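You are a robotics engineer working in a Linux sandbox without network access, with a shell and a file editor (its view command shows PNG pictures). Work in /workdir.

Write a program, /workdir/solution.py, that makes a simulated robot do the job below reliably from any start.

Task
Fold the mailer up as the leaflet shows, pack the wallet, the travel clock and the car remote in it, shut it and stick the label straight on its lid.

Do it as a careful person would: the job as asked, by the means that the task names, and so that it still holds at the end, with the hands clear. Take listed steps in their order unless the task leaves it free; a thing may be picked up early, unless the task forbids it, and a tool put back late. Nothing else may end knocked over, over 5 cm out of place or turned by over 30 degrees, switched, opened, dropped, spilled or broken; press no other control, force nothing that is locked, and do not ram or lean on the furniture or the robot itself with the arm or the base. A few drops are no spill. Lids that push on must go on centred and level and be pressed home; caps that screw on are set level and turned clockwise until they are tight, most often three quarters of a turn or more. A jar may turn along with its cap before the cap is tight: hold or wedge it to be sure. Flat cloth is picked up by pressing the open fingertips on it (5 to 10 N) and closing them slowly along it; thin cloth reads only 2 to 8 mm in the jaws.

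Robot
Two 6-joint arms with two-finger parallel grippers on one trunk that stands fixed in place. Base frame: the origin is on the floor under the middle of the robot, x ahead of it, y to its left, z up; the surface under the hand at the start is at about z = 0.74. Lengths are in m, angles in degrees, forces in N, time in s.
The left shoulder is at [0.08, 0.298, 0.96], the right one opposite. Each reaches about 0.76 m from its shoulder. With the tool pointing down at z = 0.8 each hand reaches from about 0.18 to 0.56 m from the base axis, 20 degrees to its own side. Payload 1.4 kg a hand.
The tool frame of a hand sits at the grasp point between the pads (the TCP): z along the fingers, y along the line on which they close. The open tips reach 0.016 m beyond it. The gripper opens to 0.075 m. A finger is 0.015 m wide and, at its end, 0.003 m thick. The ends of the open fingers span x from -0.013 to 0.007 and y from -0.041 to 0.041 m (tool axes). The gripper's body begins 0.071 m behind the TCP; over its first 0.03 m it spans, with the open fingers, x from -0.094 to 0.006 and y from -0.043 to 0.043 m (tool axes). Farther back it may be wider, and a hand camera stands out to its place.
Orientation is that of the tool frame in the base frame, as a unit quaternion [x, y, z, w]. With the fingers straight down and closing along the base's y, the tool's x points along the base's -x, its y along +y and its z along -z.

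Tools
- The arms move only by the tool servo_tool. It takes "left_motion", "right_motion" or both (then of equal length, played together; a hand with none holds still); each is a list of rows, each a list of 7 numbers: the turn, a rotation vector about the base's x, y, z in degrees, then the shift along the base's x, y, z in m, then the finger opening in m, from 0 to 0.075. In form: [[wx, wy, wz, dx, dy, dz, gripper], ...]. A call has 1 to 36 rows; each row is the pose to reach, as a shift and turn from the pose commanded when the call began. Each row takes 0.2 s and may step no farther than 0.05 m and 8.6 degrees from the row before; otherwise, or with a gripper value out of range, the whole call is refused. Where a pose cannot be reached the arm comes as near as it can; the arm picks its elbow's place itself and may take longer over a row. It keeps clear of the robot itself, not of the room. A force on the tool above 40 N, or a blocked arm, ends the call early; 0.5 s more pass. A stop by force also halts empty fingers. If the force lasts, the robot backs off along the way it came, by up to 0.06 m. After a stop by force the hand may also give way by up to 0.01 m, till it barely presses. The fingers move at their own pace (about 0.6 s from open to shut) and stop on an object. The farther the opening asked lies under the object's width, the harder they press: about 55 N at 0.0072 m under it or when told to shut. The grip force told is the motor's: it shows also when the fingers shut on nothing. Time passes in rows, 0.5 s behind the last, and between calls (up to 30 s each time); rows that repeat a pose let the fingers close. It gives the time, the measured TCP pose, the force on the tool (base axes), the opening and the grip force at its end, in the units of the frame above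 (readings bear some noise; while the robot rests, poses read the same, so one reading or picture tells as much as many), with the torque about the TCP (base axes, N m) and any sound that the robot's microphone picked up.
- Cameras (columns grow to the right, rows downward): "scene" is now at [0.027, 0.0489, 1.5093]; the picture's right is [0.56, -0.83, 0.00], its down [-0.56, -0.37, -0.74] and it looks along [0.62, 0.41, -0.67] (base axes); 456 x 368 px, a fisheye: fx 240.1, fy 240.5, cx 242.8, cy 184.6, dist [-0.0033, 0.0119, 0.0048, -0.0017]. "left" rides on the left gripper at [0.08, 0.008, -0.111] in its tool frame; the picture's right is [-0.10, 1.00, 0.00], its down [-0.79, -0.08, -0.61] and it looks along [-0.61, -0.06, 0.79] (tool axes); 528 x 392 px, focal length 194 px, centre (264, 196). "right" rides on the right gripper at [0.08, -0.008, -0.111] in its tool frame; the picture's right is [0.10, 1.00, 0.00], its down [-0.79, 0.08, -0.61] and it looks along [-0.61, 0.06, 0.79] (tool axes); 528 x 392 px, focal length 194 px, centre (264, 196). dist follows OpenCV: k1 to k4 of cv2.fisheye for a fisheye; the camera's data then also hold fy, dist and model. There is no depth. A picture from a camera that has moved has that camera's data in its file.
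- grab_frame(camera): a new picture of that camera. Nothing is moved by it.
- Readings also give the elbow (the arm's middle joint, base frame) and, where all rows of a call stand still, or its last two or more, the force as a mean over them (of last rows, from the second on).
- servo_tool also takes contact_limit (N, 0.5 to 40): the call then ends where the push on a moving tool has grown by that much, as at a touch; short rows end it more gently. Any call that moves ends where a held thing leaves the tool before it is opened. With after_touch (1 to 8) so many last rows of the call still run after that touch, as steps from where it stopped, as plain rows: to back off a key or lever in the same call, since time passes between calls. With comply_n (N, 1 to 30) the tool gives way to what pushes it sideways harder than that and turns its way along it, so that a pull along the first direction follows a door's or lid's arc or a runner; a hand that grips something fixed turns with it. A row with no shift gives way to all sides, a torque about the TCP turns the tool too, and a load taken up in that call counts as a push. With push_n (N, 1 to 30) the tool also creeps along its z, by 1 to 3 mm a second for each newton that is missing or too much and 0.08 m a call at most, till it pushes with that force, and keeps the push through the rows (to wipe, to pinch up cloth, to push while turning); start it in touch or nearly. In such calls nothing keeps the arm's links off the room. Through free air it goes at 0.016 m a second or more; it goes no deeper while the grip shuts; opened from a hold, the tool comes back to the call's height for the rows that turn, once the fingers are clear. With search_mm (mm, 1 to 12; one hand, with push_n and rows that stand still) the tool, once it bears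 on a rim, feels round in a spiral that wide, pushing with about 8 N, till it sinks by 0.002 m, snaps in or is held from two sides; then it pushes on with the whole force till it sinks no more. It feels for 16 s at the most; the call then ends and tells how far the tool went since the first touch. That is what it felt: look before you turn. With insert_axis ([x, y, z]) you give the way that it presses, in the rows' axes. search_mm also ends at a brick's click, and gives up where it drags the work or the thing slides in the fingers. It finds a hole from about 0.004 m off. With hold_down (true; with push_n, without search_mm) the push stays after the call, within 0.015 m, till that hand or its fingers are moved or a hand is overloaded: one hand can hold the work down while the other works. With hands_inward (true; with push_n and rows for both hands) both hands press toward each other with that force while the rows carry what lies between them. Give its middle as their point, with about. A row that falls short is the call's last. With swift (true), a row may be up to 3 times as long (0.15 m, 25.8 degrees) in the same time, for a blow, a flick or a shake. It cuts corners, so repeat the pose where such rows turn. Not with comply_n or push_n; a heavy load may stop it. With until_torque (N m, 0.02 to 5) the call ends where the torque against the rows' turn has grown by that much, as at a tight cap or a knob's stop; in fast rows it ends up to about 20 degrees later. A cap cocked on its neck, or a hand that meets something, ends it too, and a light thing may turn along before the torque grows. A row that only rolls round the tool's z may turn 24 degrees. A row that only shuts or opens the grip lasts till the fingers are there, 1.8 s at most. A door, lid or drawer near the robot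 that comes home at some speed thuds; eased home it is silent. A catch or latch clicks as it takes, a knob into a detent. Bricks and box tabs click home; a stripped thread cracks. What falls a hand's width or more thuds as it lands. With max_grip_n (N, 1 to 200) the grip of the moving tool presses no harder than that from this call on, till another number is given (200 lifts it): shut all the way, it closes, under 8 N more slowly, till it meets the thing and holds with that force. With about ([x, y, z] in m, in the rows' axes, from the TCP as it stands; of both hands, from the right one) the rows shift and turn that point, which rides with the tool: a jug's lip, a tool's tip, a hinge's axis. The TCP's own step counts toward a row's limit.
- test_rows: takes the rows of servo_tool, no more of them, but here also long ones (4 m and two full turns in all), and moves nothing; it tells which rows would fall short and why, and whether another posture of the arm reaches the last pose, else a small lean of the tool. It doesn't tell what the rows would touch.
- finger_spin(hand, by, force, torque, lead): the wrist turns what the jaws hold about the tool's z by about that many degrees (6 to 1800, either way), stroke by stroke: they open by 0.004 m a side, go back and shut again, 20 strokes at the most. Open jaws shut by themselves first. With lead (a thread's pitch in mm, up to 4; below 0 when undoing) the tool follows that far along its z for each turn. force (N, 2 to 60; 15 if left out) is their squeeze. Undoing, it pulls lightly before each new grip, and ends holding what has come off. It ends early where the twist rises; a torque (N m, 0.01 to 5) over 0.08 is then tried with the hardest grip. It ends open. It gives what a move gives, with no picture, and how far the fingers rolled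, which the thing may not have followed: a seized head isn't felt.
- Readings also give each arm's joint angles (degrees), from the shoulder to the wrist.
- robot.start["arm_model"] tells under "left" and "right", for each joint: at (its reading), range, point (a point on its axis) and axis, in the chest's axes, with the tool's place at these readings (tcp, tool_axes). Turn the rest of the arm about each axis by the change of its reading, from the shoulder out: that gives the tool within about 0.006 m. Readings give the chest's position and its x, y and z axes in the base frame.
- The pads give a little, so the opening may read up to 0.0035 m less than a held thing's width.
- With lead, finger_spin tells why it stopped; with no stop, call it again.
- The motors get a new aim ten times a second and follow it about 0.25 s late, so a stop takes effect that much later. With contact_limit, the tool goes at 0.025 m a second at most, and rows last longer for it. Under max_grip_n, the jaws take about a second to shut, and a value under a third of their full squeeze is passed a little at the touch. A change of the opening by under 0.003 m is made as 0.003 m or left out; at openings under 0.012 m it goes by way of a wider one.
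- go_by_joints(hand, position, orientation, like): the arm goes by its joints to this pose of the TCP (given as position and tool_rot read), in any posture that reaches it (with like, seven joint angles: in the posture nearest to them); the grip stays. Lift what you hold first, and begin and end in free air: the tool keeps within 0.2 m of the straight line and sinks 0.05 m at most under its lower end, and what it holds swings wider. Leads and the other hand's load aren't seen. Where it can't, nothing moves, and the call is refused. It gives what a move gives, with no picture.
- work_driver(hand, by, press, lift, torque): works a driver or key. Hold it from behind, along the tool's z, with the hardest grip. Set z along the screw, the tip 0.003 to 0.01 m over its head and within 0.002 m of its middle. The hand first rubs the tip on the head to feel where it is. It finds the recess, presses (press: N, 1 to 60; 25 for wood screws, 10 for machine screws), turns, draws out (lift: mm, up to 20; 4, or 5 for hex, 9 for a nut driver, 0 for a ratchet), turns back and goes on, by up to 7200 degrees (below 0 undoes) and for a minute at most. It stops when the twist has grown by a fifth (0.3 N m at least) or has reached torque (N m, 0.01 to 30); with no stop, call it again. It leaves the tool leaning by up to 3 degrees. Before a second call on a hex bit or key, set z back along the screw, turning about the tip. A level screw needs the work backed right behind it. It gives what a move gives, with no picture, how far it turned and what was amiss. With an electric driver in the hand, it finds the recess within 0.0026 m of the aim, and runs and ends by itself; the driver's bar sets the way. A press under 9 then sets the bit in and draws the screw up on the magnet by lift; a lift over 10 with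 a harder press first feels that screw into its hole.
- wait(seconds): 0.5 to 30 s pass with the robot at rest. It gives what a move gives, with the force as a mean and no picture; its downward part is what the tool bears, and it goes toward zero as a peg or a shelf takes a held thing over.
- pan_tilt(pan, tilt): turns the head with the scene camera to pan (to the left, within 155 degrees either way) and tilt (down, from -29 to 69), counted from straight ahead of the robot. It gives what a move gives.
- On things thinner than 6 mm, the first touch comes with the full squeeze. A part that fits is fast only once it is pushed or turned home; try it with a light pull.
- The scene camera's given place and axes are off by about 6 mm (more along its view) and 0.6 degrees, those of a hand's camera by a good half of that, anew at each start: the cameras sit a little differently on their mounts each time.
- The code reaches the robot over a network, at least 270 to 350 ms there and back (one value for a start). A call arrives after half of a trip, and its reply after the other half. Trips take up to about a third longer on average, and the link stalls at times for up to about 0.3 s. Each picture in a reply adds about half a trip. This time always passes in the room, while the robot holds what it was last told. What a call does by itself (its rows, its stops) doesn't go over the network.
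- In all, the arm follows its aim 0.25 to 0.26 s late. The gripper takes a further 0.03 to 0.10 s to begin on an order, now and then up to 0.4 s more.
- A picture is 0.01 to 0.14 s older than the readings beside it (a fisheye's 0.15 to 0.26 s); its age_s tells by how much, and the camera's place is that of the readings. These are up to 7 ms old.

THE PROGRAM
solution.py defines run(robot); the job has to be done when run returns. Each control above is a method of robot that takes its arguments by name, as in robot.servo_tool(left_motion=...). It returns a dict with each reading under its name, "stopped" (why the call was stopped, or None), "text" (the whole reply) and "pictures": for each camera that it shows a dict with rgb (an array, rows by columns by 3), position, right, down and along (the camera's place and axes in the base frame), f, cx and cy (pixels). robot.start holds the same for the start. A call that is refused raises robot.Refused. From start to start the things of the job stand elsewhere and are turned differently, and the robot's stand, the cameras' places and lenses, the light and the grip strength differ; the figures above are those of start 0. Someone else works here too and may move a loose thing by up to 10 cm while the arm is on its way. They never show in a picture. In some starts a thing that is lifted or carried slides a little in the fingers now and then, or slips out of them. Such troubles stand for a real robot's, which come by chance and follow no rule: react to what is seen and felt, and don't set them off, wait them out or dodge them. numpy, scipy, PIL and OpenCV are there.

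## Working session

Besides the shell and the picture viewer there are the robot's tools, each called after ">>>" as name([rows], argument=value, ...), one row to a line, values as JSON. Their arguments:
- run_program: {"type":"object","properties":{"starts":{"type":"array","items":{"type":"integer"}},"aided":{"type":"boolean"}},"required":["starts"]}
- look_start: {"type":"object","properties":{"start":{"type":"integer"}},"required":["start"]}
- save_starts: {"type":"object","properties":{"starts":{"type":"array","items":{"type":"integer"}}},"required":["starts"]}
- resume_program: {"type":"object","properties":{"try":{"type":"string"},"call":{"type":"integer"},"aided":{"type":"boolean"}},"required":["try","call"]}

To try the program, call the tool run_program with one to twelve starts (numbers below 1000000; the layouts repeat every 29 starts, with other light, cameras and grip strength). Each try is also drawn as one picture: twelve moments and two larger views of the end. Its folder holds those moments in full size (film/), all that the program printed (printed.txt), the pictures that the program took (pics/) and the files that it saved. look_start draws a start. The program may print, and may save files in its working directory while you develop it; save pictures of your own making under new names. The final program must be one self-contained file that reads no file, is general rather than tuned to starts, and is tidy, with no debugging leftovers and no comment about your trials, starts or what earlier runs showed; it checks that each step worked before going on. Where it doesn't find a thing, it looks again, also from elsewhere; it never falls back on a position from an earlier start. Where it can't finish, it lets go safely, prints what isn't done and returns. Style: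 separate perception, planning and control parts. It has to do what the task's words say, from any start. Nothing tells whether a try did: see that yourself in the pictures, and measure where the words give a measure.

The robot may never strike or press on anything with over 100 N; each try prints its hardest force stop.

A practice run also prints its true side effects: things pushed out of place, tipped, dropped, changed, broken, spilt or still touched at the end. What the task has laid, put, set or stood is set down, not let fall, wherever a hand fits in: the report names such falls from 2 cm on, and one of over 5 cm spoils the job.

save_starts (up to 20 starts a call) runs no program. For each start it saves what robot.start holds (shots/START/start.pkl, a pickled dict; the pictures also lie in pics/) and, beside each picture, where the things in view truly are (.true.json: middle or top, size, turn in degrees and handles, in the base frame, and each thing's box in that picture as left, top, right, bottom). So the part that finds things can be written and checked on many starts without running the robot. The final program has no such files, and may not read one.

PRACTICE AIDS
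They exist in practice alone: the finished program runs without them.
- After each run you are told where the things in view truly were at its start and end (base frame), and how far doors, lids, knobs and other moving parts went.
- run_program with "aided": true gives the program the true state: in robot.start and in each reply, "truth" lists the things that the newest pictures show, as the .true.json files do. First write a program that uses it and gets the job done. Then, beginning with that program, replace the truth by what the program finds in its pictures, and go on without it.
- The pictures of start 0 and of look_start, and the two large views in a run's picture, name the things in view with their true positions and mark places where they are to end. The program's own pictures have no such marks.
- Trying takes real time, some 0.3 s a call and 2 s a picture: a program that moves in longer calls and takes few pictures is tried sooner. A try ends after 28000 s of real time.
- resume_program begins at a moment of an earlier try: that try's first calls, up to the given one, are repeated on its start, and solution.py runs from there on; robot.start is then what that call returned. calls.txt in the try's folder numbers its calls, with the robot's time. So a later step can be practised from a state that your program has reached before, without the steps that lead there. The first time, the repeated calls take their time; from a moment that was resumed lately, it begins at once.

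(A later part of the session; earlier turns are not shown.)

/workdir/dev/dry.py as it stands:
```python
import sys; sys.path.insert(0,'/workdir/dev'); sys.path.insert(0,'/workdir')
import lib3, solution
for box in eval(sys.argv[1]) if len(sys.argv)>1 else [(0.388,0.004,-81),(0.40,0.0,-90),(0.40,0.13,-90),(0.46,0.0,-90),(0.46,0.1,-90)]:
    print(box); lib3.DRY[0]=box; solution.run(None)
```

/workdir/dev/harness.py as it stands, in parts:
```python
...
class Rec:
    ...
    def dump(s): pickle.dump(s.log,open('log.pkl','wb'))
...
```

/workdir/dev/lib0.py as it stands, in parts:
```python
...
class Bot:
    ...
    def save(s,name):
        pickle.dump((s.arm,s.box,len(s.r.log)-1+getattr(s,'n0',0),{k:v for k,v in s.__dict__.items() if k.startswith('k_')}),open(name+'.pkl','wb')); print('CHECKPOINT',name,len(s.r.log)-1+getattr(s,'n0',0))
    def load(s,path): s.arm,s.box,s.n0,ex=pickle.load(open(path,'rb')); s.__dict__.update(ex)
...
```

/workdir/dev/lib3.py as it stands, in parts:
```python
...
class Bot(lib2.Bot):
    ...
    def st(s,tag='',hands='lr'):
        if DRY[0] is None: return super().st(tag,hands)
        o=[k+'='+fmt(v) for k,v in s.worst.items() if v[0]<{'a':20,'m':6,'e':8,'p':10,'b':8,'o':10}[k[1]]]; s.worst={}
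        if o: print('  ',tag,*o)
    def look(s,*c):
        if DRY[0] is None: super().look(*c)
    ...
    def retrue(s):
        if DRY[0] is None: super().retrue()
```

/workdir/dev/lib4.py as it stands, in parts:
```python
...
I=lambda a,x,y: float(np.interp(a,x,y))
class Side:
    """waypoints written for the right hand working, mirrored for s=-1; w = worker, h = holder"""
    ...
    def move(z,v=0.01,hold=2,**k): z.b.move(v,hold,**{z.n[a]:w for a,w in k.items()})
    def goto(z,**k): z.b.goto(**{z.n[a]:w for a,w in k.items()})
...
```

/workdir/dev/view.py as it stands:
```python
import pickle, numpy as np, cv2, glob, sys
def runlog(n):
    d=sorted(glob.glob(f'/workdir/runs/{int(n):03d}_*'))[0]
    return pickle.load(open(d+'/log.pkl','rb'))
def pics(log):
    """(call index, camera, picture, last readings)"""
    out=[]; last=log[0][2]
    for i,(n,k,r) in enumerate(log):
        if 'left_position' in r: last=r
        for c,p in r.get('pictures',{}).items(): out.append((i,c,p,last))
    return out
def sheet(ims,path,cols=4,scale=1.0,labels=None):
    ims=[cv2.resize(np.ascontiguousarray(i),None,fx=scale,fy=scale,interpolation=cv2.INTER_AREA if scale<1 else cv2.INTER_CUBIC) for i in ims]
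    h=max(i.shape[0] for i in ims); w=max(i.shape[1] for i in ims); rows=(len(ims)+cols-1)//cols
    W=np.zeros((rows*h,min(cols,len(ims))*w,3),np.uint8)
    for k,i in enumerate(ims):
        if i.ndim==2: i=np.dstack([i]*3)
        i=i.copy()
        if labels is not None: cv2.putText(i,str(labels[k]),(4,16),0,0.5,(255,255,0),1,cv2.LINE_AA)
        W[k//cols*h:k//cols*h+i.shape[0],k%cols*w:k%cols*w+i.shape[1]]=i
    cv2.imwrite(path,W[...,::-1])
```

View /workdir/v/a.png

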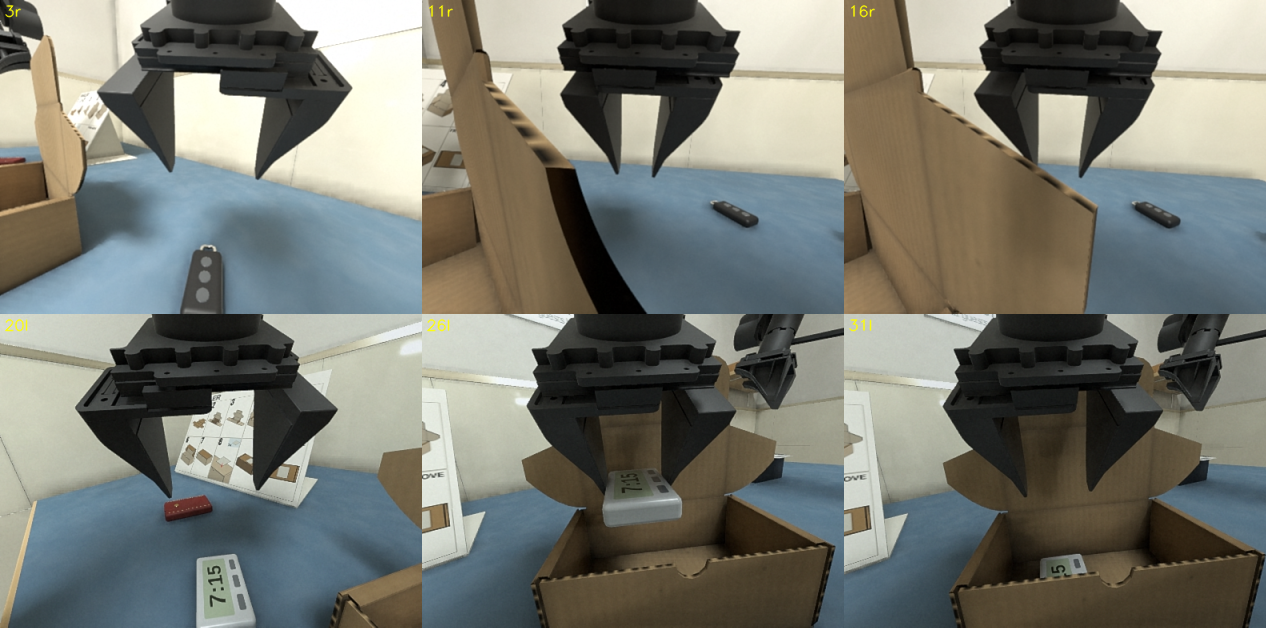

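```bash
cd /workdir; python3 - <<'EOF'
import pickle
L=pickle.load(open('runs/091_start11/log.pkl','rb'))
for i in range(2,9):
    n,k,r=L[i]
    t=[t for t in r.get('truth',[]) if t['name']=='car remote']
    print(i,n,r.get('right_position'),r.get('right_width'),r.get('right_gripper_force'),r.get('stopped'),r.get('heard'),t and (t[0]['centre'],t[0]['yaw'],t[0]['tilt']))
print(L[6][2]['text'][:1500])
EOF
```

```text
2 servo_tool [0.5399, -0.1919, 0.8701] 0.075 0.2 None None []
3 grab_frame None None None None None ([0.535, -0.195, 0.748], 34.0, 0)
4 servo_tool [0.5389, -0.1938, 0.76] 0.075 0.1 None None ([0.535, -0.195, 0.748], 34.0, 0)
5 servo_tool [0.539, -0.1934, 0.76] 0.0334 22.0 None None ([0.536, -0.196, 0.748], 34.0, 0)
6 servo_tool [0.5386, -0.1939, 0.8529] 0.0294 0.1 stopped in row 6 (right hand): the held thing left the tool; the commanded pose is now the measured one None ([0.555, -0.182, 0.748], 29.0, 0)
7 servo_tool [0.5418, -0.1917, 0.873] 0.0294 0.0 None None ([0.555, -0.182, 0.748], 29.0, 0)
8 servo_tool [0.542, -0.192, 0.8733] 0.0294 0.0 None None ([0.555, -0.182, 0.748], 29.0, 0)
time_s: 664.7
left_position: [0.4001, 0.2594, 0.9467]
left_tool_rot: [0.032, 0.963, -0.257, 0.07]
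left_contact_force: [-1.1, -0.1, -0.3]
left_ft_torque: [0.06, -0.03, 0.02]
left_width: 0.0
left_gripper_force: 40.8
left_joint angles: [-6.5, 20.3, 0.0, 92.1, 63.5, 59.3, -9.2]
left_elbow: [0.1708, 0.3132, 1.2081]
right_position: [0.5386, -0.1939, 0.8529]
right_tool_rot: [-0.306, 0.883, 0.082, 0.347]
right_contact_force: [1.0, 0.0, -2.7]
right_ft_torque: [0.0, -0.1, -0.02]
right_width: 0.0294
right_gripper_force: 0.1
right_joint angles: [9.4, 29.6, 0.0, 104.2, 6.7, 74.9, -23.3]
right_elbow: [0.2079, -0.275, 1.19]
right joints allow a turn about the tool's z of: [140.0, -90.0]
chest position: [-0.0001, 0.0002, 0.96]
chest axes: [[1.0, 0.0, 0.0], [0.0, 1.0, 0.0], [0.0, 0.0, 1.0]]
head pan, tilt: [0.1, 61.9]
stops so far: 1, the hardest at 40 N
stopped in row 6 (right hand): the held thing left the tool; the commanded pose is now the measured one
```

```bash
cd /workdir; python3 - <<'EOF'
import sys,glob,pickle,os; sys.path.insert(0,'dev')
from view import *
ims=[];lab=[]
for d in ['003_start2','005_start11','010_start12','060_start0','067_start0','067_start15','067_start19','047_start11','050_start11','079_start11']:
    f=f'runs/{d}/log.pkl'
    if not os.path.exists(f): print(d,'no log'); continue
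    P=[p for p in pics(pickle.load(open(f,'rb'))) if p[1]=='scene' and p[0]>0]
    print(d,len(P))
    for p in P[-1:]: ims.append(p[2]['rgb']); lab.append(d)
sheet(ims,'v/a.png',3,1.0,lab)
EOF
```

```text
003_start2 no log
005_start11 0
010_start12 0
060_start0 1
067_start0 no log
067_start15 no log
067_start19 no log
047_start11 3
050_start11 1
079_start11 1
```

View /workdir/v/a.png

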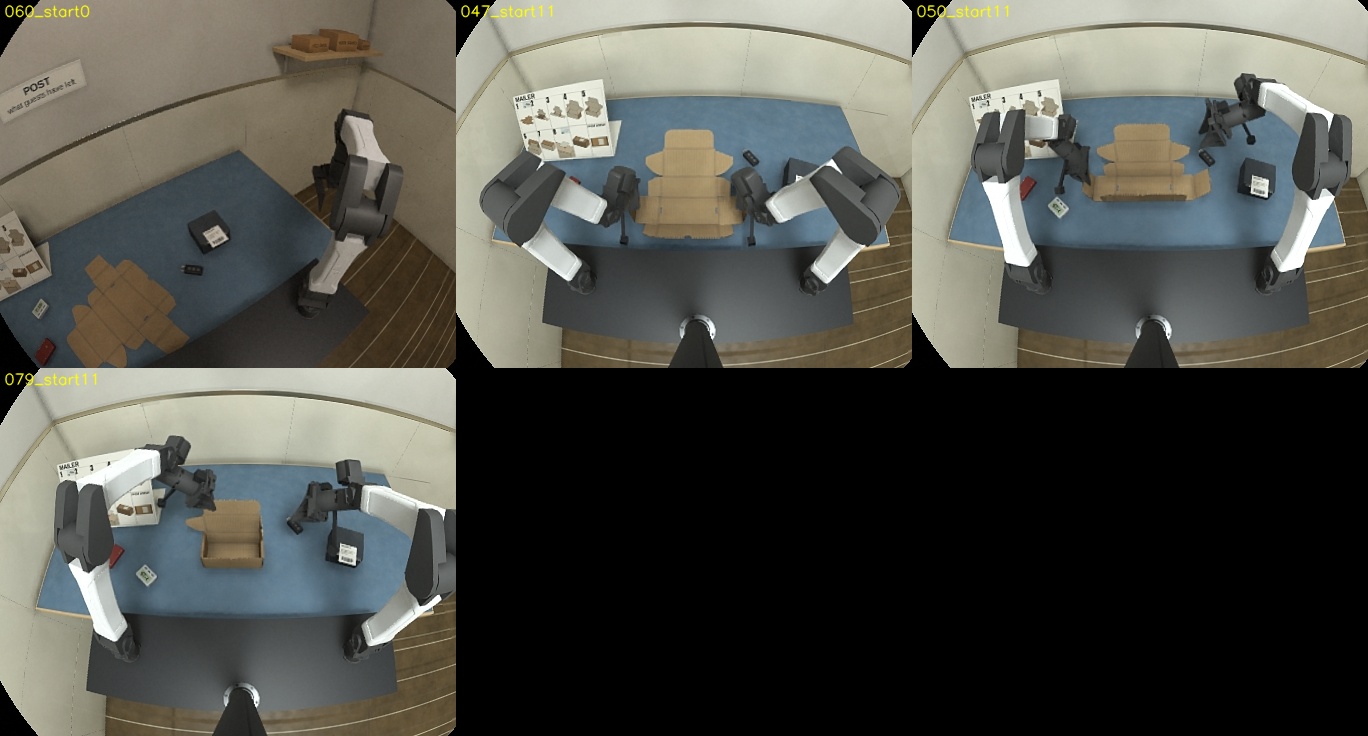

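```bash
cd /workdir; for r in 057 058; do d=$(ls -d runs/${r}_*); echo "=== $d"; cat $d/solution.py | tail -n +4; cut -c1-170 $d/printed.txt | tail -14; done; for r in 068 071 ; do d=$(ls -d runs/${r}_*); echo "=== $d";  cut -c1-150 $d/printed.txt | tail -22; done; for r in 074 076 077 078; do d=$(ls -d runs/${r}_*); echo "=== $d";  cut -c1-150 $d/printed.txt | tail -12; done
```

```text
=== runs/057_start11
    b=Bot(robot); b.load('/workdir/runs/056_start11/loose.pkl'); R,L=Side(b,1),Side(b,-1)
    def extra(): 
        if not DRY[0]: print('   ',b.last['right_width'],{k:v for k,v in b.last.items() if v and not k.startswith(('left','right','chest','head','text','truth','pict','time'))})
    try:
        st=dict(fw=81,bw=79,liw=72,rfe=90,rbe=90); b.exp=st; b.skip=('liw','rbe','rfe')
        K=lambda x,z,g,f=0,fw=44: Q(R,[x,-26,z],bo(fw,0,0),g,(0,0,-f),d=76,px=8)
        b.move(0.004,r=[K(95,88,14)]); b.move(r=[K(95,88,11)],hold=3); b.st('tilt','r'); extra()
        for z,f in((76,3),(75,12),(75,20),(75,28),(75,35)):
            b.move(0.003,r=[K(95,z,11,f)],hold=3); b.st('z%d f%d'%(z,f),'r'); extra()
        b.look('r')
        b.move(r=[K(95,75,0,35)],hold=6); b.st('shut','r'); extra()
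        b.move(r=[K(95,75,14,35)],hold=6); b.st('open','r'); extra()
        b.move(r=[K(95,75,0,35)],hold=6); b.st('shut','r'); extra()
        b.move(r=[K(95,75,0)]); b.move(r=[K(95,80,30)],hold=4); b.move(r=[K(95,160,30)]); b.st('rest','r'); b.look('r','l'); b.save('rolled')
    finally: b.r.dump()
z75 f20 r [ 95 -33  69] [ 0 -1 21] bw=78 fw=81 liw=71 rbe=89 rfe=90 riw=110 row=90 rwt=69 [0 2 2] 0 0
    0.0106 {}
z75 f28 r [ 97 -37  63] [-1 -2 27] bw=78 fw=81 liw=71 rbe=89 rfe=89 riw=109 row=90 rwt=70 [0 2 2] 0 0
    0.0106 {}
z75 f35 r [ 97 -38  61] [-1 -2 35] bw=78 fw=81 liw=71 rbe=89 rfe=89 riw=108 row=90 rwt=70 [0 3 2] 1 0
    0.0106 {}
shut r [ 98 -38  61] [-1 -2 34] bw=78 fw=81 liw=71 rbe=90 rfe=90 riw=112 row=90 rwt=68 [0 3 2] 1 0
    0.0083 {}
open r [ 97 -38  61] [-1 -2 33] bw=79 fw=81 liw=71 low=-5 lwt=3 rbe=89 rfe=89 riw=102 row=90 rwt=78 [0 3 4] 1 1
    0.0142 {}
shut r [ 98 -38  60] [ 0 -4 34] bw=79 fw=81 liw=71 rbe=90 rfe=89 riw=102 row=90 rwt=78 [0 3 2] 1 0
    0.0085 {}
rest r [ 95 -26 160] [ 0  0 -2] bw=80 fw=81 liw=71 rbe=89 riw=107 row=90 rwt=73 [0 3 2] 1 0
CHECKPOINT rolled 162
=== runs/058_start11
    b=Bot(robot); b.load('/workdir/runs/057_start11/rolled.pkl'); R,L=Side(b,1),Side(b,-1)
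    try:
        b.retrue(); st=dict(fw=81,bw=80,liw=72,rfe=90,rbe=90,row=90,rwt=73,riw=107); b.exp=st; b.skip=('liw','fw','tf')
        b.goto(r=R.P([50,-115,120],18,15,90)); b.move(r=[front(R,75,0,50,off=10)]); b.exp=None; b.move(r=[front(R,a,1.5,50) for a in range(75,101,5)]); b.st('fw','r'); wait(b,3)
        b.move(0.02,r=[front(R,70,0,50),R.P([50,-95,130],18,15,90)]); b.st('rest','r'); b.exp=st
        b.goto(r=R.P([200,60,200],20,40,90,50)); b.goto(r=back(R,75,0,x=120,off=10)); b.move(r=[back(R,75,0,off=10)]); b.exp=None
        b.move(0.015,r=[back(R,a) for a in range(75,101,5)]); b.st('bw','r'); wait(b,3); b.move(0.015,r=[back(R,a,0) for a in range(95,79,-5)]+[back(R,80,0,off=20),back(R,80,0,x=170,off=20)]); b.st('rest','r')
        b.retrue()
        K=lambda x,z,g,f=0,fw=40: Q(R,[x,-26,z],bo(fw,0,0),g,(0,0,-f),d=76,px=8)
        b.goto(r=K(130,190,30)); b.goto(r=K(95,160,30)); b.move(r=[K(95,85,30)]); b.save('pre')
        for z,f in((76,3),(75,12),(75,20),(75,28),(75,35)):
            b.move(0.003,r=[K(95,z,30,f)],hold=3); b.st('z%d f%d'%(z,f),'r')
        wait(b,8); b.st('held','r'); b.look('r')
        b.move(r=[K(95,75,0,35)],hold=6); b.st('shut','r')
        b.move(r=[K(95,75,30,35)],hold=6); b.st('open','r')
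        b.move(r=[K(95,80,30)],hold=4); b.move(r=[K(95,160,30)]); b.st('rest','r'); b.look('r','l'); b.save('rolled')
    finally:
        b.r.dump()
        for i,(n,k,r) in enumerate(b.r.log):
            for l in r.get('text','').split('\n'):
                if any(w in l for w in('click','sound','heard','microphone')): print(i,l)
rest r [170  88 188] [0 1 0] bw=87 fw=81 liw=70 rbe=90 row=90 rwt=71 [3 1 2] -1 0
CHECKPOINT pre 176
z76 f3 r [ 98 -31  72] [ 1 -1  4] bw=82 fw=81 liw=70 rbe=89 rfe=90 riw=107 row=90 rwt=72 [0 0 2] 0 0
NOTE heard click
z75 f12 r [ 97 -32  69] [ 0  0 12] bw=88 fw=88 liw=70 rbe=90 rfe=90 riw=98 row=90 rwt=81 [0 0 2] 0 0 click
z75 f20 r [ 97 -33  67] [ 1 -1 20] bw=88 fw=88 liw=70 rbe=90 rfe=90 riw=91 row=90 rwt=90 [0 0 2] 0 0
z75 f28 r [ 98 -36  63] [ 0 -1 26] bw=88 fw=88 liw=70 rbe=90 rfe=90 riw=91 row=90 rwt=90 [0 0 2] 0 0
z75 f35 r [ 99 -38  60] [ 0 -1 33] bw=88 fw=88 liw=70 rbe=90 rfe=90 riw=91 row=90 rwt=90 [-1  0  2] 0 0
held r [ 99 -38  60] [ 0 -1 33] bw=88 fw=88 liw=70 rbe=90 rfe=90 riw=91 row=90 rwt=90 [-1  0  2] 0 0
shut r [ 98 -38  60] [ 0  0 32] bw=88 fw=88 liw=70 rbe=89 rfe=89 riw=89 row=90 [0 0 2] 0 0
open r [ 93 -38  60] [-2  0 31] bw=88 fw=88 liw=71 low=-11 lwt=7 rbe=89 rfe=89 riw=88 row=90 [0 0 6] 0 3
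rest r [ 94 -27 161] [ 0  0 -1] bw=88 fw=88 liw=70 rbe=89 rfe=89 riw=88 row=90 [1 0 2] 0 0
CHECKPOINT rolled 189
16 heard: click
=== runs/068_start11
peak bw=59 fw=90 rbe=78 rfe=157 riw=49 [0 0 2] 0 0
fe bw=59 fw=90 rbe=78 rfe=83 riw=49 [0 0 2] 0 0
ow r [123  -2 117] [ 4 -1  1] bw=59 fw=90 rbe=78 rfe=87 riw=40 row=61 [0 0 1] 0 0
rest bw=59 fw=90 lwt=4 rbe=78 riw=50 [0 0 2] 0 0
CHECKPOINT raisedR 127
near bw=59 fw=90 rbe=78 rfe=83 riw=50 row=28 [0 0 2] 0 0
over bw=59 fw=90 rbe=78 rfe=86 riw=96 row=48 rwt=9 [0 0 1] 0 0
caught bw=59 fw=90 rbe=78 rfe=86 riw=94 row=49 rwt=7 [0 0 1] 0 0
up bw=59 fw=90 rbe=90 rfe=90 riw=87 row=90 rwt=7 [0 0 1] 0 0
165 bw=59 fw=90 rbe=90 rfe=90 riw=136 row=90 rwt=22 [0 0 1] 0 0
STOP stopped in row 4 (right hand): the held thing left the tool;
16 bw=59 fw=90 rbe=90 rfe=90 riw=128 row=90 rwt=40 [0 1 1] 1 0
CHECKPOINT V 135
STOP stopped in row 8 (right hand): the held thing left the tool;
p20 r [ 93 -36  69] [-1 -2 21] bw=59 fw=90 rbe=89 rfe=90 riw=112 row=90 rwt=65 [0 2 1] 1 0
shut r [ 94 -36  69] [ 1 -4 22] bw=59 fw=90 rbe=90 rfe=90 riw=112 row=90 rwt=68 [0 2 1] 1 0
open r [ 91 -36  68] [ 0 -3 22] bw=59 fw=90 rbe=89 rfe=89 riw=99 row=89 rwt=74 [0 2 1] 1 0
p30 r [ 94 -40  62] [ 0 -3 27] bw=59 fw=90 rbe=89 rfe=90 riw=100 row=90 rwt=73 [0 2 1] 1 0
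shut r [ 94 -37  68] [ 3 -4 23] bw=59 fw=90 rbe=90 rfe=90 riw=112 row=90 rwt=68 [-1  2  1] 1 0
open r [ 92 -36  68] [ 1 -2 23] bw=59 fw=90 rbe=90 rfe=90 riw=109 row=90 rwt=70 [-1  2  1] 1 0
p30 r [ 94 -40  62] [ 0 -3 28] bw=59 fw=90 rbe=89 rfe=90 riw=108 row=90 rwt=70 [-1  2  1] 1 0
CHECKPOINT pressed 144
=== runs/071_start11
  File "<frozen runpy>", line 88, in _run_code
  File "solution.py", line 12, in run
    S.move(0.004,w=[palm(S,95,77,0,0),palm(S,95,76,0,25)],hold=2); b.st('p25',w); tab(b,w)
    ~~~~~~^^^^^^^^^^^^^^^^^^^^^^^^^^^^^^^^^^^^^^^^^^^^^^^^^^^^^^^
  File "/workdir/dev/lib4.py", line 9, in move
    def move(z,v=0.01,hold=2,**k): z.b.move(v,hold,**{z.n[a]:w for a,w in k.items()})
                                   ~~~~~~~~^^^^^^^^^^^^^^^^^^^^^^^^^^^^^^^^^^^^^^^^^^
  File "/workdir/dev/lib2.py", line 25, in move
    s.play({{'l':'left','r':'right'}[h]:s.lpath({'l':'left','r':'right'}[h],w,v) for h,w in k.items()},hold)
    ~~~~~~^^^^^^^^^^^^^^^^^^^^^^^^^^^^^^^^^^^^^^^^^^^^^^^^^^^^^^^^^^^^^^^^^^^^^^^^^^^^^^^^^^^^^^^^^^^^^^^^^^
  File "/workdir/dev/lib3.py", line 23, in play
    if DRY[0] is None: return super().play(paths,hold,**kw)
                              ~~~~~~~~~~~~^^^^^^^^^^^^^^^^^
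  File "/workdir/dev/lib1.py", line 15, in play
    return super().play(out,hold,**kw)
           ~~~~~~~~~~~~^^^^^^^^^^^^^^^
  File "/workdir/dev/lib0.py", line 61, in play
    if 'held thing' not in s.last['stopped']: raise RuntimeError(s.last['stopped'])
                                              ^^^^^^^^^^^^^^^^^^^^^^^^^^^^^^^^^^^^^
RuntimeError: stopped in row 14 (left hand): the force on the tool passed its limit at 41 N (the readings are from after the stop); the commanded pose
=== runs/074_start11
    s.play({{'l':'left','r':'right'}[h]:s.lpath({'l':'left','r':'right'}[h],w,v) for h,w in k.items()},hold)
    ~~~~~~^^^^^^^^^^^^^^^^^^^^^^^^^^^^^^^^^^^^^^^^^^^^^^^^^^^^^^^^^^^^^^^^^^^^^^^^^^^^^^^^^^^^^^^^^^^^^^^^^^
  File "/workdir/dev/lib3.py", line 23, in play
    if DRY[0] is None: return super().play(paths,hold,**kw)
                              ~~~~~~~~~~~~^^^^^^^^^^^^^^^^^
  File "/workdir/dev/lib1.py", line 15, in play
    return super().play(out,hold,**kw)
           ~~~~~~~~~~~~^^^^^^^^^^^^^^^
  File "/workdir/dev/lib0.py", line 61, in play
    if 'held thing' not in s.last['stopped']: raise RuntimeError(s.last['stopped'])
                                              ^^^^^^^^^^^^^^^^^^^^^^^^^^^^^^^^^^^^^
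RuntimeError: stopped in row 2 (left hand): the force on the tool passed its limit at 40 N (the readings are from after the stop); the commanded pose 
=== runs/076_start11
shut [90, 59, 90, 56, 124] [ 95.2 -38.   89.4] 94.7 [-4. -1.  6.]     tab [92.14  3.84] w 0.0082 46.3 z 89.4
yaw [90, 59, 90, 40, 119] [ 95.8 -31.   86.5] 85.4 [-1. -0.  1.]     tab [67.07 10.35] w 0.0262 0.8 z 86.5
touch [90, 59, 90, 46, 117] [ 95.5 -33.2  72.6] 84.7 [-1. -1. 11.]     tab [72.76  7.97] w 0.0262 0.3 z 72.6
mid [90, 59, 90, 63, 110] [ 93.7 -33.1  71.6] 94.4 [-1. -0.  9.]     tab [83.5   3.75] w 0.0262 0.8 z 71.6
roll [90, 59, 90, 69, 109] [ 93.8 -32.6  70.8] 100.5 [-1. -1.  8.]     tab [89.98  2.69] w 0.0262 0.7 z 70.8
f17 [90, 59, 90, 70, 108] [ 93.9 -32.9  69.9] 100.6 [-1.  1. 17.]     tab [90.08  2.63] w 0.0262 1.1 z 69.9
f24 [90, 59, 90, 70, 108] [ 94.1 -34.8  68.1] 101.2 [-4. -0. 24.]     tab [90.08  2.63] w 0.0266 2.9 z 68.1
f30 [90, 59, 90, 70, 108] [ 96.6 -38.1  62.3] 104.6 [-2.  2. 27.]     tab [90.21  2.62] w 0.0269 3.6 z 62.3
CHECKPOINT p 143
ease [90, 60, 89, 58, 109] [ 93.7 -32.8  78.2] 92.9 [ 0.  1. -1.]     tab [77.39  5.54] w 0.0261 0.3 z 78.2
=== runs/077_start11
f24 [90, 59, 90, 70, 108] [ 94.3 -35.   67.7] 101.7 [-4. -0. 25.]     tab [90.08  2.63] w 0.0267 3.7 z 67.7
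NOTE heard click
g22 [90, 60, 90, 95, 85] [ 93.8 -35.2  64.7] 101.0 [-2.  3. 23.] click    tab [92.52 -0.  ] w 0.0218 0.1 z 64.7
CHECKPOINT p 145
ease [90, 60, 90, 94, 86] [ 97.2 -33.2  77.9] 97.5 [ 0.  1. -1.]     tab [91.24  0.16] w 0.0258 0.1 z 77.9
=== runs/078_start11
free bw=60 fw=90 liw=47 rbe=89 rfe=89 riw=86 row=90 rwt=94 [0 2 2] 1 0
at bw=60 fw=90 rbe=89 rfe=89 riw=86 row=90 rwt=94 [0 1 2] 1 0
bw70 l [-63 116 177] [ 0  1 -1] bw=70 fw=90 rbe=89 rfe=89 riw=86 row=90 rwt=94 [0 1 2] 1 1
bw80 l [-65  85 188] [-1  5  0] bw=71 fw=90 l=8 rbe=89 rfe=89 riw=86 row=90 rwt=94 tf=2 [-2 -4  6] 4 2
bw90 l [-67  55 192] [-1  5  0] bw=71 fw=90 l=16 rbe=89 rfe=89 riw=87 row=90 rwt=94 tf=3 [ -4 -11   7] 8 3
bw100 l [-68  22 188] [-1  5  1] bw=72 fw=90 l=29 rbe=89 rfe=89 riw=87 row=90 rwt=93 tf=3 [ -5 -14   6] 9 2
rest bw=72 fw=90 l=12 rbe=89 rfe=89 riw=88 row=90 rwt=92 [ -4 -13   4] 9 1
CHECKPOINT p 157
```

```bash
cd /workdir; cat runs/046_start11/printed.txt | cut -c1-120; python3 - <<'EOF'
import glob,pickle,os
for d in sorted(glob.glob('/workdir/runs/0[0-5]*')):
    f=d+'/log.pkl'
    if not os.path.exists(f): continue
    best=[]
    for n,k,r in pickle.load(open(f,'rb')):
        A={t['name']:t['now'] for t in r.get('truth',[]) if 'now' in t}
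        for s in ('left','right'):
            wt,iw=A.get(f'mailer {s} wall top'),A.get(f'mailer {s} inner wall')
            if wt is not None and iw is not None and wt>9 and (round(wt),round(iw)) not in best: best.append((round(wt),round(iw)))
    if best: print(d[-11:-8],best[:14])
EOF
```

```text
p40 riw=22 rwt=15 [0 0 2] 0 0
peak riw=95 rwt=6 [0 0 1] 0 0
rest riw=48 rwt=1 [0 0 1] 0 0
swap riw=48 rwt=1 [0 0 2] 0 0
p40 liw=23 lwt=15 [0 0 2] 0 0
peak liw=91 lwt=9 [0 0 2] 0 0
rest liw=46 lwt=3 [0 0 1] 0 0
both liw=46 lwt=3 riw=48 rwt=1 [0 0 2] 0 0
CHECKPOINT iw 48
046 [(15, 22), (15, 23), (9, 91)]
047 [(9, 80), (10, 77), (10, 81), (10, 86)]
054 [(10, 101), (10, 122), (11, 135), (16, 134), (42, 125)]
055 [(10, 99), (12, 135), (35, 127), (37, 126), (57, 122), (58, 122), (48, 115), (32, 76)]
056 [(10, 104), (20, 132), (51, 121), (53, 121), (55, 120), (64, 112), (70, 106), (70, 111), (70, 110), (59, 110), (40, 73)]
057 [(51, 121), (52, 121), (54, 121), (57, 120), (58, 120), (65, 113), (69, 110), (70, 109), (70, 108), (68, 112), (78, 102), (79, 102), (74, 105), (73, 107)]
058 [(72, 107), (72, 108), (71, 108), (81, 98), (90, 91), (92, 88)]
059 [(92, 88), (92, 89)]
```

```bash
cd /workdir; cat > solution.py <<'EOF'
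import sys; sys.path.insert(0,'/workdir/dev')
from lib5 import *
def prise2(S,ln,N=8,top=130,n1=0):
    b=S.b; w=S.n['w']
    E=lambda x,z,n=0,d=0: S.P([x,-22,z],10,10,0,25,(-n,0,-d),-1,5)
    H=lambda z,F=(0,0,0): S.H(140,10,z,F,10,-38,0)
    S.goto(w=E(256,60)); S.goto(h=H(50))
    def A(a,r=76.2,k=1):
        c,s=cs(a); n=k*I(a,[10,24,60,100],[N,n1,n1,2]); f=k*I(a,[0,10,25,60],[0,1.7,2.6,2]); r=r-I(a,[50,80],[0,12])
        return S.P([170+r*c,-22,0.5+r*s],10,I(a,[0,16,60,100],[10,ln,ln,20]),0,25,(-n*c-f*s,0,f*c-n*s),-1,5)
    S.move(h=[H(3),H(3,[2,0,-14])],w=[E(256,10),E(256,1),E(256,1,0,1.5)],hold=0)
    S.move(0.003,w=[E(249,0,2,1.5),E(246,0,4,3)],hold=0)
    S.move(h=[H(3,[N-4,0,-10-N])],w=[E(246,0,N,3)])
    for a0,a1 in((0,12),(12,20),(20,28),(28,36),(36,44),(44,60)):
        S.move(0.004,w=[A(a) for a in range(a0+4,a1+1,4)],**({'h':[H(3,[2,0,-15])]} if a0==20 else {})); b.st('p%d'%a1,w)
    S.move(0.006,w=[A(a) for a in range(65,top+1,5)]); b.st('peak',w); b.look(w)
    S.move(w=[A(a,k=0) for a in range(top-10,69,-10)]+[A(70,115,0)]); b.st('rest','')
    S.move(h=[H(3),H(60)],w=[S.P([240,-22,110],10,10,0,25)])
def run(robot):
    b=Bot(robot); b.load('/workdir/runs/005_start11/cal.pkl'); R,L=Side(b,1),Side(b,-1)
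    try:
        prise2(R,36); b.retrue(); b.goto(l=L.P([100,0,140],10,0,0)); b.goto(l=L.P([256,0,100],10,0,0)); b.goto(r=R.P([100,0,160],10,0,0)); b.st('swap','')
        prise2(L,42,n1=-0.7); b.retrue(); b.goto(r=R.P([60,0,150],10,20,0)); b.goto(r=R.P([240,0,130],0,30,0,30)); b.st('both',''); b.save('iw')
    finally: b.r.dump()
EOF
python3 dev/dry.py "[(0.388,0.004,-81)]"; ls runs/005_start11/calls.txt
```

```text
(0.388, 0.004, -81)
   peak aa=7:j5/f+
   rest aa=14:j5/f+
   peak aa=9:f-/j5
   rest aa=16:f-/j5
runs/005_start11/calls.txt
```

>>> resume_program(try="091_start11", call=25, aided=true)

```text
start 11: the program ran to its end; ended at 149 s after 35 calls; force stops 0; side effects: none; picture: runs/092_start11/film.png
truly, at the start (base frame, m): mailer middle [0.388, 0.004, 0.741], turned -81.0 degrees; wallet middle [0.401, 0.49, 0.748], turned 153.0 degrees; mailer inside top [0.392, 0.005, 0.743], turned -81.0 degrees; travel clock middle [0.325, 0.33, 0.748], turned 50.0 degrees; car remote middle [0.535, -0.195, 0.748], turned 34.0 degrees; label middle [0.376, -0.354, 0.815], turned -106.0 degrees; mailer left inner wall middle [0.355, 0.213, 0.741], turned to -0.0 degrees (shut 90.0, open 0.0); mailer left wall top middle [0.361, 0.175, 0.741], turned to -0.0 degrees (shut 90.0, open 0.0); mailer left outer wall middle [0.367, 0.137, 0.741], turned to -0.0 degrees (shut 90.0, open 0.0); label feeder middle [0.422, -0.367, 0.777], turned -106.0 degrees; mailer left back ear middle [0.451, 0.133, 0.741], turned to 0.0 degrees (shut 90.0, open 0.0); mailer left front ear middle [0.288, 0.107, 0.741], turned to -0.0 degrees (shut 90.0, open 0.0); mailer left lid wing middle [0.534, 0.142, 0.741], turned to 0.0 degrees (shut 90.0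, open 0.0); mailer back wall middle [0.471, 0.018, 0.741], turned to -0.0 degrees (shut 90.0, open 0.0); mailer front wall middle [0.305, -0.009, 0.741], turned to 0.0 degrees (shut 90.0, open 0.0); mailer lid middle [0.553, 0.031, 0.741], turned to -0.0 degrees (shut 90.0, open 0.0)
truly, at the end (base frame, m): mailer middle [0.389, 0.005, 0.742], turned -81.0 degrees; wallet middle [0.401, 0.49, 0.748], turned 153.0 degrees; mailer inside top [0.393, 0.006, 0.743], turned -81.0 degrees; travel clock middle [0.325, 0.33, 0.748], turned 50.0 degrees; car remote middle [0.535, -0.195, 0.748], turned 34.0 degrees; label middle [0.376, -0.355, 0.815], turned -106.0 degrees; mailer left inner wall middle [0.357, 0.213, 0.742], turned to -0.1 degrees (shut 90.0, open 0.0); mailer left wall top middle [0.363, 0.176, 0.742], turned to 0.2 degrees (shut 90.0, open 0.0); mailer right inner wall middle [0.421, -0.203, 0.742], turned to -0.1 degrees (shut 90.0, open 0.0); mailer right wall top middle [0.415, -0.166, 0.742], turned to 0.4 degrees (shut 90.0, open 0.0); label feeder middle [0.422, -0.368, 0.777], turned -106.0 degrees; mailer left outer wall middle [0.369, 0.138, 0.741], turned to -0.0 degrees (shut 90.0, open 0.0); mailer right outer wall middle [0.409, -0.127, 0.742], turned to -0.0 degrees (shut 90.0, open 0.0); mailer left front ear middle [0.289, 0.108, 0.742], turned to 0.0 degrees (shut 90.0, open 0.0); mailer left back ear middle [0.454, 0.133, 0.742], turned to 0.0 degrees (shut 90.0, open 0.0); mailer right back ear middle [0.488, -0.098, 0.742], turned to 0.0 degrees (shut 90.0, open 0.0)
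truly, parts that move: mailer left inner wall turns from 90 (shut) to 0 (open) degrees: -0 at the start, -0.2 to 8 on the way, -0.1 at the end; mailer left wall top turns from 90 (shut) to 0 (open) degrees: -0 at the start, -0 to 7.9 on the way, 0.2 at the end; mailer left outer wall turns from 90 (shut) to 0 (open) degrees: -0 at the start, -0 to -0 on the way, -0 at the end; mailer left back ear turns from 90 (shut) to 0 (open) degrees: 0 at the start, 0 to 0 on the way, 0 at the end; mailer left front ear turns from 90 (shut) to 0 (open) degrees: -0 at the start, -0 to -0 on the way, 0 at the end; mailer left lid wing turns from 90 (shut) to 0 (open) degrees: 0 at the start, 0 to 0 on the way, 0 at the end; mailer back wall turns from 90 (shut) to 0 (open) degrees: -0 at the start, -0 to -0 on the way, -0 at the end; mailer front wall turns from 90 (shut) to 0 (open) degrees: 0 at the start, 0 to 0 on the way, 0 at the end
p12 r [237 -24  21] [ 4 -3  3] riw=8 rwt=8 [-1  0  1] 0 0
p20 r [229 -23  35] [ 1  0 -1]  [-1  1  2] 0 0
p28 r [229 -21  44] [ 1  2 -1]  [-1  1  1] 0 0
p36 r [222 -22  52] [ 1  1 -1]  [-1  1  1] 0 0
p44 r [214 -24  59] [ 1  1 -1]  [-1  1  1] 0 0
p60 r [196 -23  68] [1 1 0]  [-1  1  1] 0 0
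peak r [136 -29  47] [ 4 -2  6]  [-1  1  2] 0 0
rest  [-1  1  2] 0 0
swap  [0 0 2] 0 0
p12 l [-239  -23   21] [-5 -2  2] liw=8 lwt=8 [0 0 1] 0 0
p20 l [-230  -23   36] [ 0 -1  0]  [0 0 1] 0 0
p28 l [-230  -20   44] [-1  1 -1]  [0 0 1] 0 0
p36 l [-225  -20   53] [-1  1 -1]  [0 0 1] 0 0
p44 l [-218  -20   61] [ 0  1 -2]  [0 0 1] 0 0
p60 l [-198  -23   70] [0 0 0]  [0 0 1] 0 0
peak l [-138  -27   44] [-3 -2  2]  [0 0 1] 0 0
rest  [0 0 2] 0 0
both  [0 0 2] 0 0
CHECKPOINT iw 60
```

```bash
cd /workdir; cat > solution.py <<'EOF'
import sys; sys.path.insert(0,'/workdir/dev')
from lib5 import *
def prise2(S,ln,N=8,top=130,n1=0):
    b=S.b; w=S.n['w']
    E=lambda x,z,n=0,d=0: S.P([x,-22,z],10,10,0,25,(-n,0,-d),-1,5)
    H=lambda z,F=(0,0,0): S.H(140,10,z,F,10,-38,0)
    S.goto(w=E(256,60)); S.goto(h=H(50))
    def A(a,lean,n,deep=0,k=1,r=76.2):
        c,s=cs(a); f=k*I(a,[0,10,25,60],[0,1.7,2.2,1.6])
        return S.P([170+r*c,-22,0.5+r*s],10,lean,0,25,(-n*c-f*s,0,f*c-n*s),-1,5,deep)
    S.move(h=[H(3),H(3,[2,0,-14])],w=[E(256,10),E(256,1),E(256,1,0,1.5)],hold=0)
    S.move(0.003,w=[E(249,0,2,1.5),E(246,0,4,3)],hold=0)
    S.move(h=[H(3,[N-4,0,-10-N])],w=[E(246,0,N,3)])
    S.move(0.004,w=[A(4,10,N),A(8,15,N),A(12,25,N),A(12,40,N*.8),A(12,ln,N*.5)]); b.st('lean',w)
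    S.move(0.004,w=[A(12,ln,3,12)],h=[H(3,[2,0,-15])]); b.st('under',w); b.look(w)
    for a0,a1 in((12,20),(20,28),(28,36),(36,44),(44,60)):
        S.move(0.004,w=[A(a,I(a,[30,60],[ln,40]),n1,12) for a in range(a0+4,a1+1,4)]); b.st('p%d'%a1,w)
    S.move(0.006,w=[A(a,I(a,[60,100],[40,15]),n1,I(a,[60,90],[12,0]),r=I(a,[60,90],[76,62])) for a in range(65,top+1,5)]); b.st('peak',w); b.look(w)
    S.move(w=[A(a,15,0,k=0,r=62) for a in range(top-10,69,-10)]+[A(70,15,0,k=0,r=115)]); b.st('rest','')
    S.move(h=[H(3),H(60)],w=[S.P([240,-22,110],10,10,0,25)])
def run(robot):
    b=Bot(robot); b.load('/workdir/runs/005_start11/cal.pkl'); R,L=Side(b,1),Side(b,-1)
    try:
        prise2(R,52); b.retrue(); b.goto(l=L.P([100,0,140],10,0,0)); b.goto(l=L.P([256,0,100],10,0,0)); b.goto(r=R.P([100,0,160],10,0,0)); b.st('swap','')
        prise2(L,58,n1=-0.5); b.retrue(); b.goto(r=R.P([60,0,150],10,20,0)); b.goto(r=R.P([240,0,130],0,30,0,30)); b.st('both',''); b.save('iw')
    finally: b.r.dump()
EOF
python3 dev/dry.py "[(0.388,0.004,-81)]"
```

```text
(0.388, 0.004, -81)
   peak aa=4:j5/f+
   rest aa=6:j5/f+
   peak aa=2:f-/j5
   rest aa=7:f-/j5
```

>>> resume_program(try="092_start11", call=25, aided=true)

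```text
start 11: the program crashed; ended at 94 s after 14 calls; force stops 0; side effects: post box right side is still touched; picture: runs/093_start11/film.png
truly, at the start (base frame, m): mailer middle [0.388, 0.004, 0.741], turned -81.0 degrees; wallet middle [0.401, 0.49, 0.748], turned 153.0 degrees; mailer inside top [0.392, 0.005, 0.743], turned -81.0 degrees; travel clock middle [0.325, 0.33, 0.748], turned 50.0 degrees; car remote middle [0.535, -0.195, 0.748], turned 34.0 degrees; label middle [0.376, -0.354, 0.815], turned -106.0 degrees; mailer left inner wall middle [0.355, 0.213, 0.741], turned to -0.0 degrees (shut 90.0, open 0.0); mailer left wall top middle [0.361, 0.175, 0.741], turned to -0.0 degrees (shut 90.0, open 0.0); mailer left outer wall middle [0.367, 0.137, 0.741], turned to -0.0 degrees (shut 90.0, open 0.0); label feeder middle [0.422, -0.367, 0.777], turned -106.0 degrees; mailer left back ear middle [0.451, 0.133, 0.741], turned to 0.0 degrees (shut 90.0, open 0.0); mailer left front ear middle [0.288, 0.107, 0.741], turned to -0.0 degrees (shut 90.0, open 0.0); mailer left lid wing middle [0.534, 0.142, 0.741], turned to 0.0 degrees (shut 90.0, open 0.0); mailer back wall middle [0.471, 0.018, 0.741], turned to -0.0 degrees (shut 90.0, open 0.0); mailer front wall middle [0.305, -0.009, 0.741], turned to 0.0 degrees (shut 90.0, open 0.0); mailer lid middle [0.553, 0.031, 0.741], turned to -0.0 degrees (shut 90.0, open 0.0)
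truly, at the end (base frame, m): mailer middle [0.391, 0.006, 0.741], turned -82.0 degrees; wallet middle [0.401, 0.49, 0.748], turned 153.0 degrees; mailer inside top [0.394, 0.006, 0.743], turned -82.0 degrees; travel clock middle [0.325, 0.33, 0.748], turned 50.0 degrees; car remote middle [0.535, -0.195, 0.748], turned 34.0 degrees; label middle [0.376, -0.356, 0.815], turned -106.0 degrees; mailer right outer wall middle [0.409, -0.127, 0.741], turned to -0.0 degrees (shut 90.0, open 0.0); mailer right wall top middle [0.415, -0.165, 0.742], turned to 1.3 degrees (shut 90.0, open 0.0); mailer right back ear middle [0.489, -0.098, 0.742], turned to 0.0 degrees (shut 90.0, open 0.0); mailer right inner wall middle [0.42, -0.203, 0.743], turned to 1.7 degrees (shut 90.0, open 0.0); mailer right front ear middle [0.325, -0.121, 0.741], turned to 0.0 degrees (shut 90.0, open 0.0); mailer back wall middle [0.474, 0.018, 0.741], turned to 0.0 degrees (shut 90.0, open 0.0); mailer right lid wing middle [0.571, -0.083, 0.742], turned to 0.0 degrees (shut 90.0, open 0.0); mailer front wall middle [0.307, -0.006, 0.742], turned to -0.0 degrees (shut 90.0, open 0.0); mailer lid middle [0.556, 0.029, 0.741], turned to -0.0 degrees (shut 90.0, open 0.0); label feeder middle [0.422, -0.369, 0.777], turned -106.0 degrees
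truly, parts that move: mailer left inner wall turns from 90 (shut) to 0 (open) degrees: -0 at the start, -0 to -0 on the way, -0 at the end; mailer left wall top turns from 90 (shut) to 0 (open) degrees: -0 at the start, -0 to -0 on the way, -0 at the end; mailer left outer wall turns from 90 (shut) to 0 (open) degrees: -0 at the start, -0 to -0 on the way, -0 at the end; mailer left back ear turns from 90 (shut) to 0 (open) degrees: 0 at the start, 0 to 0 on the way, 0 at the end; mailer left front ear turns from 90 (shut) to 0 (open) degrees: -0 at the start, -0 to -0 on the way, -0 at the end; mailer left lid wing turns from 90 (shut) to 0 (open) degrees: 0 at the start, 0 to 0 on the way, 0 at the end; mailer back wall turns from 90 (shut) to 0 (open) degrees: -0 at the start, -0 to -0 on the way, 0 at the end; mailer front wall turns from 90 (shut) to 0 (open) degrees: 0 at the start, 0 to 0 on the way, -0 at the end
lean r [224 -22  52] [-1 -3 11] riw=2 [-2  2  2] -1 0
under r [233 -22  58] [ 6  0 15] riw=2 [-2  2  1] -1 0
p20 r [233 -23  56] [ 2 -1  8] riw=2 [-2  2  1] -1 0
p28 r [233 -23  56] [4 1 3] riw=2 [-2  2  1] -1 0
p36 r [225 -23  50] [ 2  3 -2] riw=2 [-2  2  1] -1 0
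p44 r [218 -24  58] [ 1  1 -1] riw=2 [-2  2  1] -1 0
p60 r [202 -24  70] [ 2  2 -1] riw=2 [-1  3  1] -1 0
NOTE right hand out of reach, approached as far as the arm can row 21 (row 21: the arm would meet the other arm; short by 0.003 m and 0.0 degrees)
Traceback (most recent call last):
  File "solution.py", line 24, in run
    prise2(R,52); b.retrue(); b.goto(l=L.P([100,0,140],10,0,0)); b.goto(l=L.P([256,0,100],10,0,0)); b.goto(r=R.P([100,0,160],10,0,0)); b.st('swap','')
    ~~~~~~^^^^^^
  File "solution.py", line 18, in prise2
    S.move(0.006,w=[A(a,I(a,[60,100],[40,15]),n1,I(a,[60,90],[12,0]),r=I(a,[60,90],[76,62])) for a in range(65,top+1,5)]); b.st('peak',w); b.look(w)
    ~~~~~~^^^^^^^^^^^^^^^^^^^^^^^^^^^^^^^^^^^^^^^^^^^^^^^^^^^^^^^^^^^^^^^^^^^^^^^^^^^^^^^^^^^^^^^^^^^^^^^^^^^^^^^^^^^^^^^
  File "/workdir/dev/lib4.py", line 9, in move
    def move(z,v=0.01,hold=2,**k): z.b.move(v,hold,**{z.n[a]:w for a,w in k.items()})
                                   ~~~~~~~~^^^^^^^^^^^^^^^^^^^^^^^^^^^^^^^^^^^^^^^^^^
  File "/workdir/dev/lib2.py", line 25, in move
    s.play({{'l':'left','r':'right'}[h]:s.lpath({'l':'left','r':'right'}[h],w,v) for h,w in k.items()},hold)
    ~~~~~~^^^^^^^^^^^^^^^^^^^^^^^^^^^^^^^^^^^^^^^^^^^^^^^^^^^^^^^^^^^^^^^^^^^^^^^^^^^^^^^^^^^^^^^^^^^^^^^^^^
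  File "/workdir/dev/lib3.py", line 23, in play
    if DRY[0] is None: return super().play(paths,hold,**kw)
                              ~~~~~~~~~~~~^^^^^^^^^^^^^^^^^
  File "/workdir/dev/lib1.py", line 15, in play
    return super().play(out,hold,**kw)
           ~~~~~~~~~~~~^^^^^^^^^^^^^^^
  File "/workdir/dev/lib0.py", line 70, in play
    if 'out of reach' in k: raise RuntimeError(k)
                            ^^^^^^^^^^^^^^^^^^^^^
RuntimeError: right hand out of reach, approached as far as the arm can
```

```bash
cd /workdir; cat > solution.py <<'EOF'
import sys; sys.path.insert(0,'/workdir/dev')
from lib5 import *
def prise2(S,n1,N=8,top=130):
    b=S.b; w=S.n['w']
    E=lambda x,z,n=0,d=0: S.P([x,-22,z],10,10,0,25,(-n,0,-d),-1,5)
    H=lambda z,F=(0,0,0): S.H(138,10,z,F,10,-42,0)
    S.goto(w=E(256,60)); S.goto(h=H(50))
    def A(a,r=76.2,k=1):
        c,s=cs(a); n=k*I(a,[14,26],[N,n1]); f=k*min(1.7,a*0.16)
        return S.P([170+r*c,-22,0.5+r*s],10,I(a,[0,60,130],[10,16,32]),0,25,(-n*c-f*s,0,f*c-n*s),-1,5)
    S.move(h=[H(3),H(3,[2,0,-14])],w=[E(256,10),E(256,1),E(256,1,0,1.5)],hold=0)
    S.move(0.003,w=[E(249,0,2,1.5),E(246,0,4,3)],hold=0)
    S.move(h=[H(3,[N-4,0,-10-N])],w=[E(246,0,N,3)])
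    for a0,a1 in((0,20),(20,28),(28,36),(36,44),(44,52),(52,64)):
        S.move(0.004,w=[A(a) for a in range(a0+4,a1+1,4)],**({'h':[H(3,[2,0,-15])]} if a0==20 else {})); b.st('p%d'%a1,w)
    S.move(0.006,w=[A(a) for a in range(70,top+1,5)]); b.st('peak',w)
    S.move(w=[A(a,k=0) for a in range(top-10,89,-10)]+[A(90,115,0)]); b.st('rest','')
    S.move(h=[H(3),H(60)],w=[S.P([240,-22,110],10,10,0,25)])
def run(robot):
    b=Bot(robot); b.load('/workdir/runs/005_start11/cal.pkl'); R,L=Side(b,1),Side(b,-1)
    try:
        prise2(R,3); b.retrue(); b.goto(l=L.P([100,0,140],10,0,0)); b.goto(l=L.P([256,0,100],10,0,0)); b.goto(r=R.P([100,0,160],10,0,0)); b.st('swap','')
        prise2(L,4.5); b.retrue(); b.goto(r=R.P([60,0,150],10,20,0)); b.goto(r=R.P([240,0,130],0,30,0,30)); b.st('both',''); b.save('iw')
    finally: b.r.dump()
EOF
python3 dev/dry.py "[(0.388,0.004,-81)]"
```

```text
(0.388, 0.004, -81)
```

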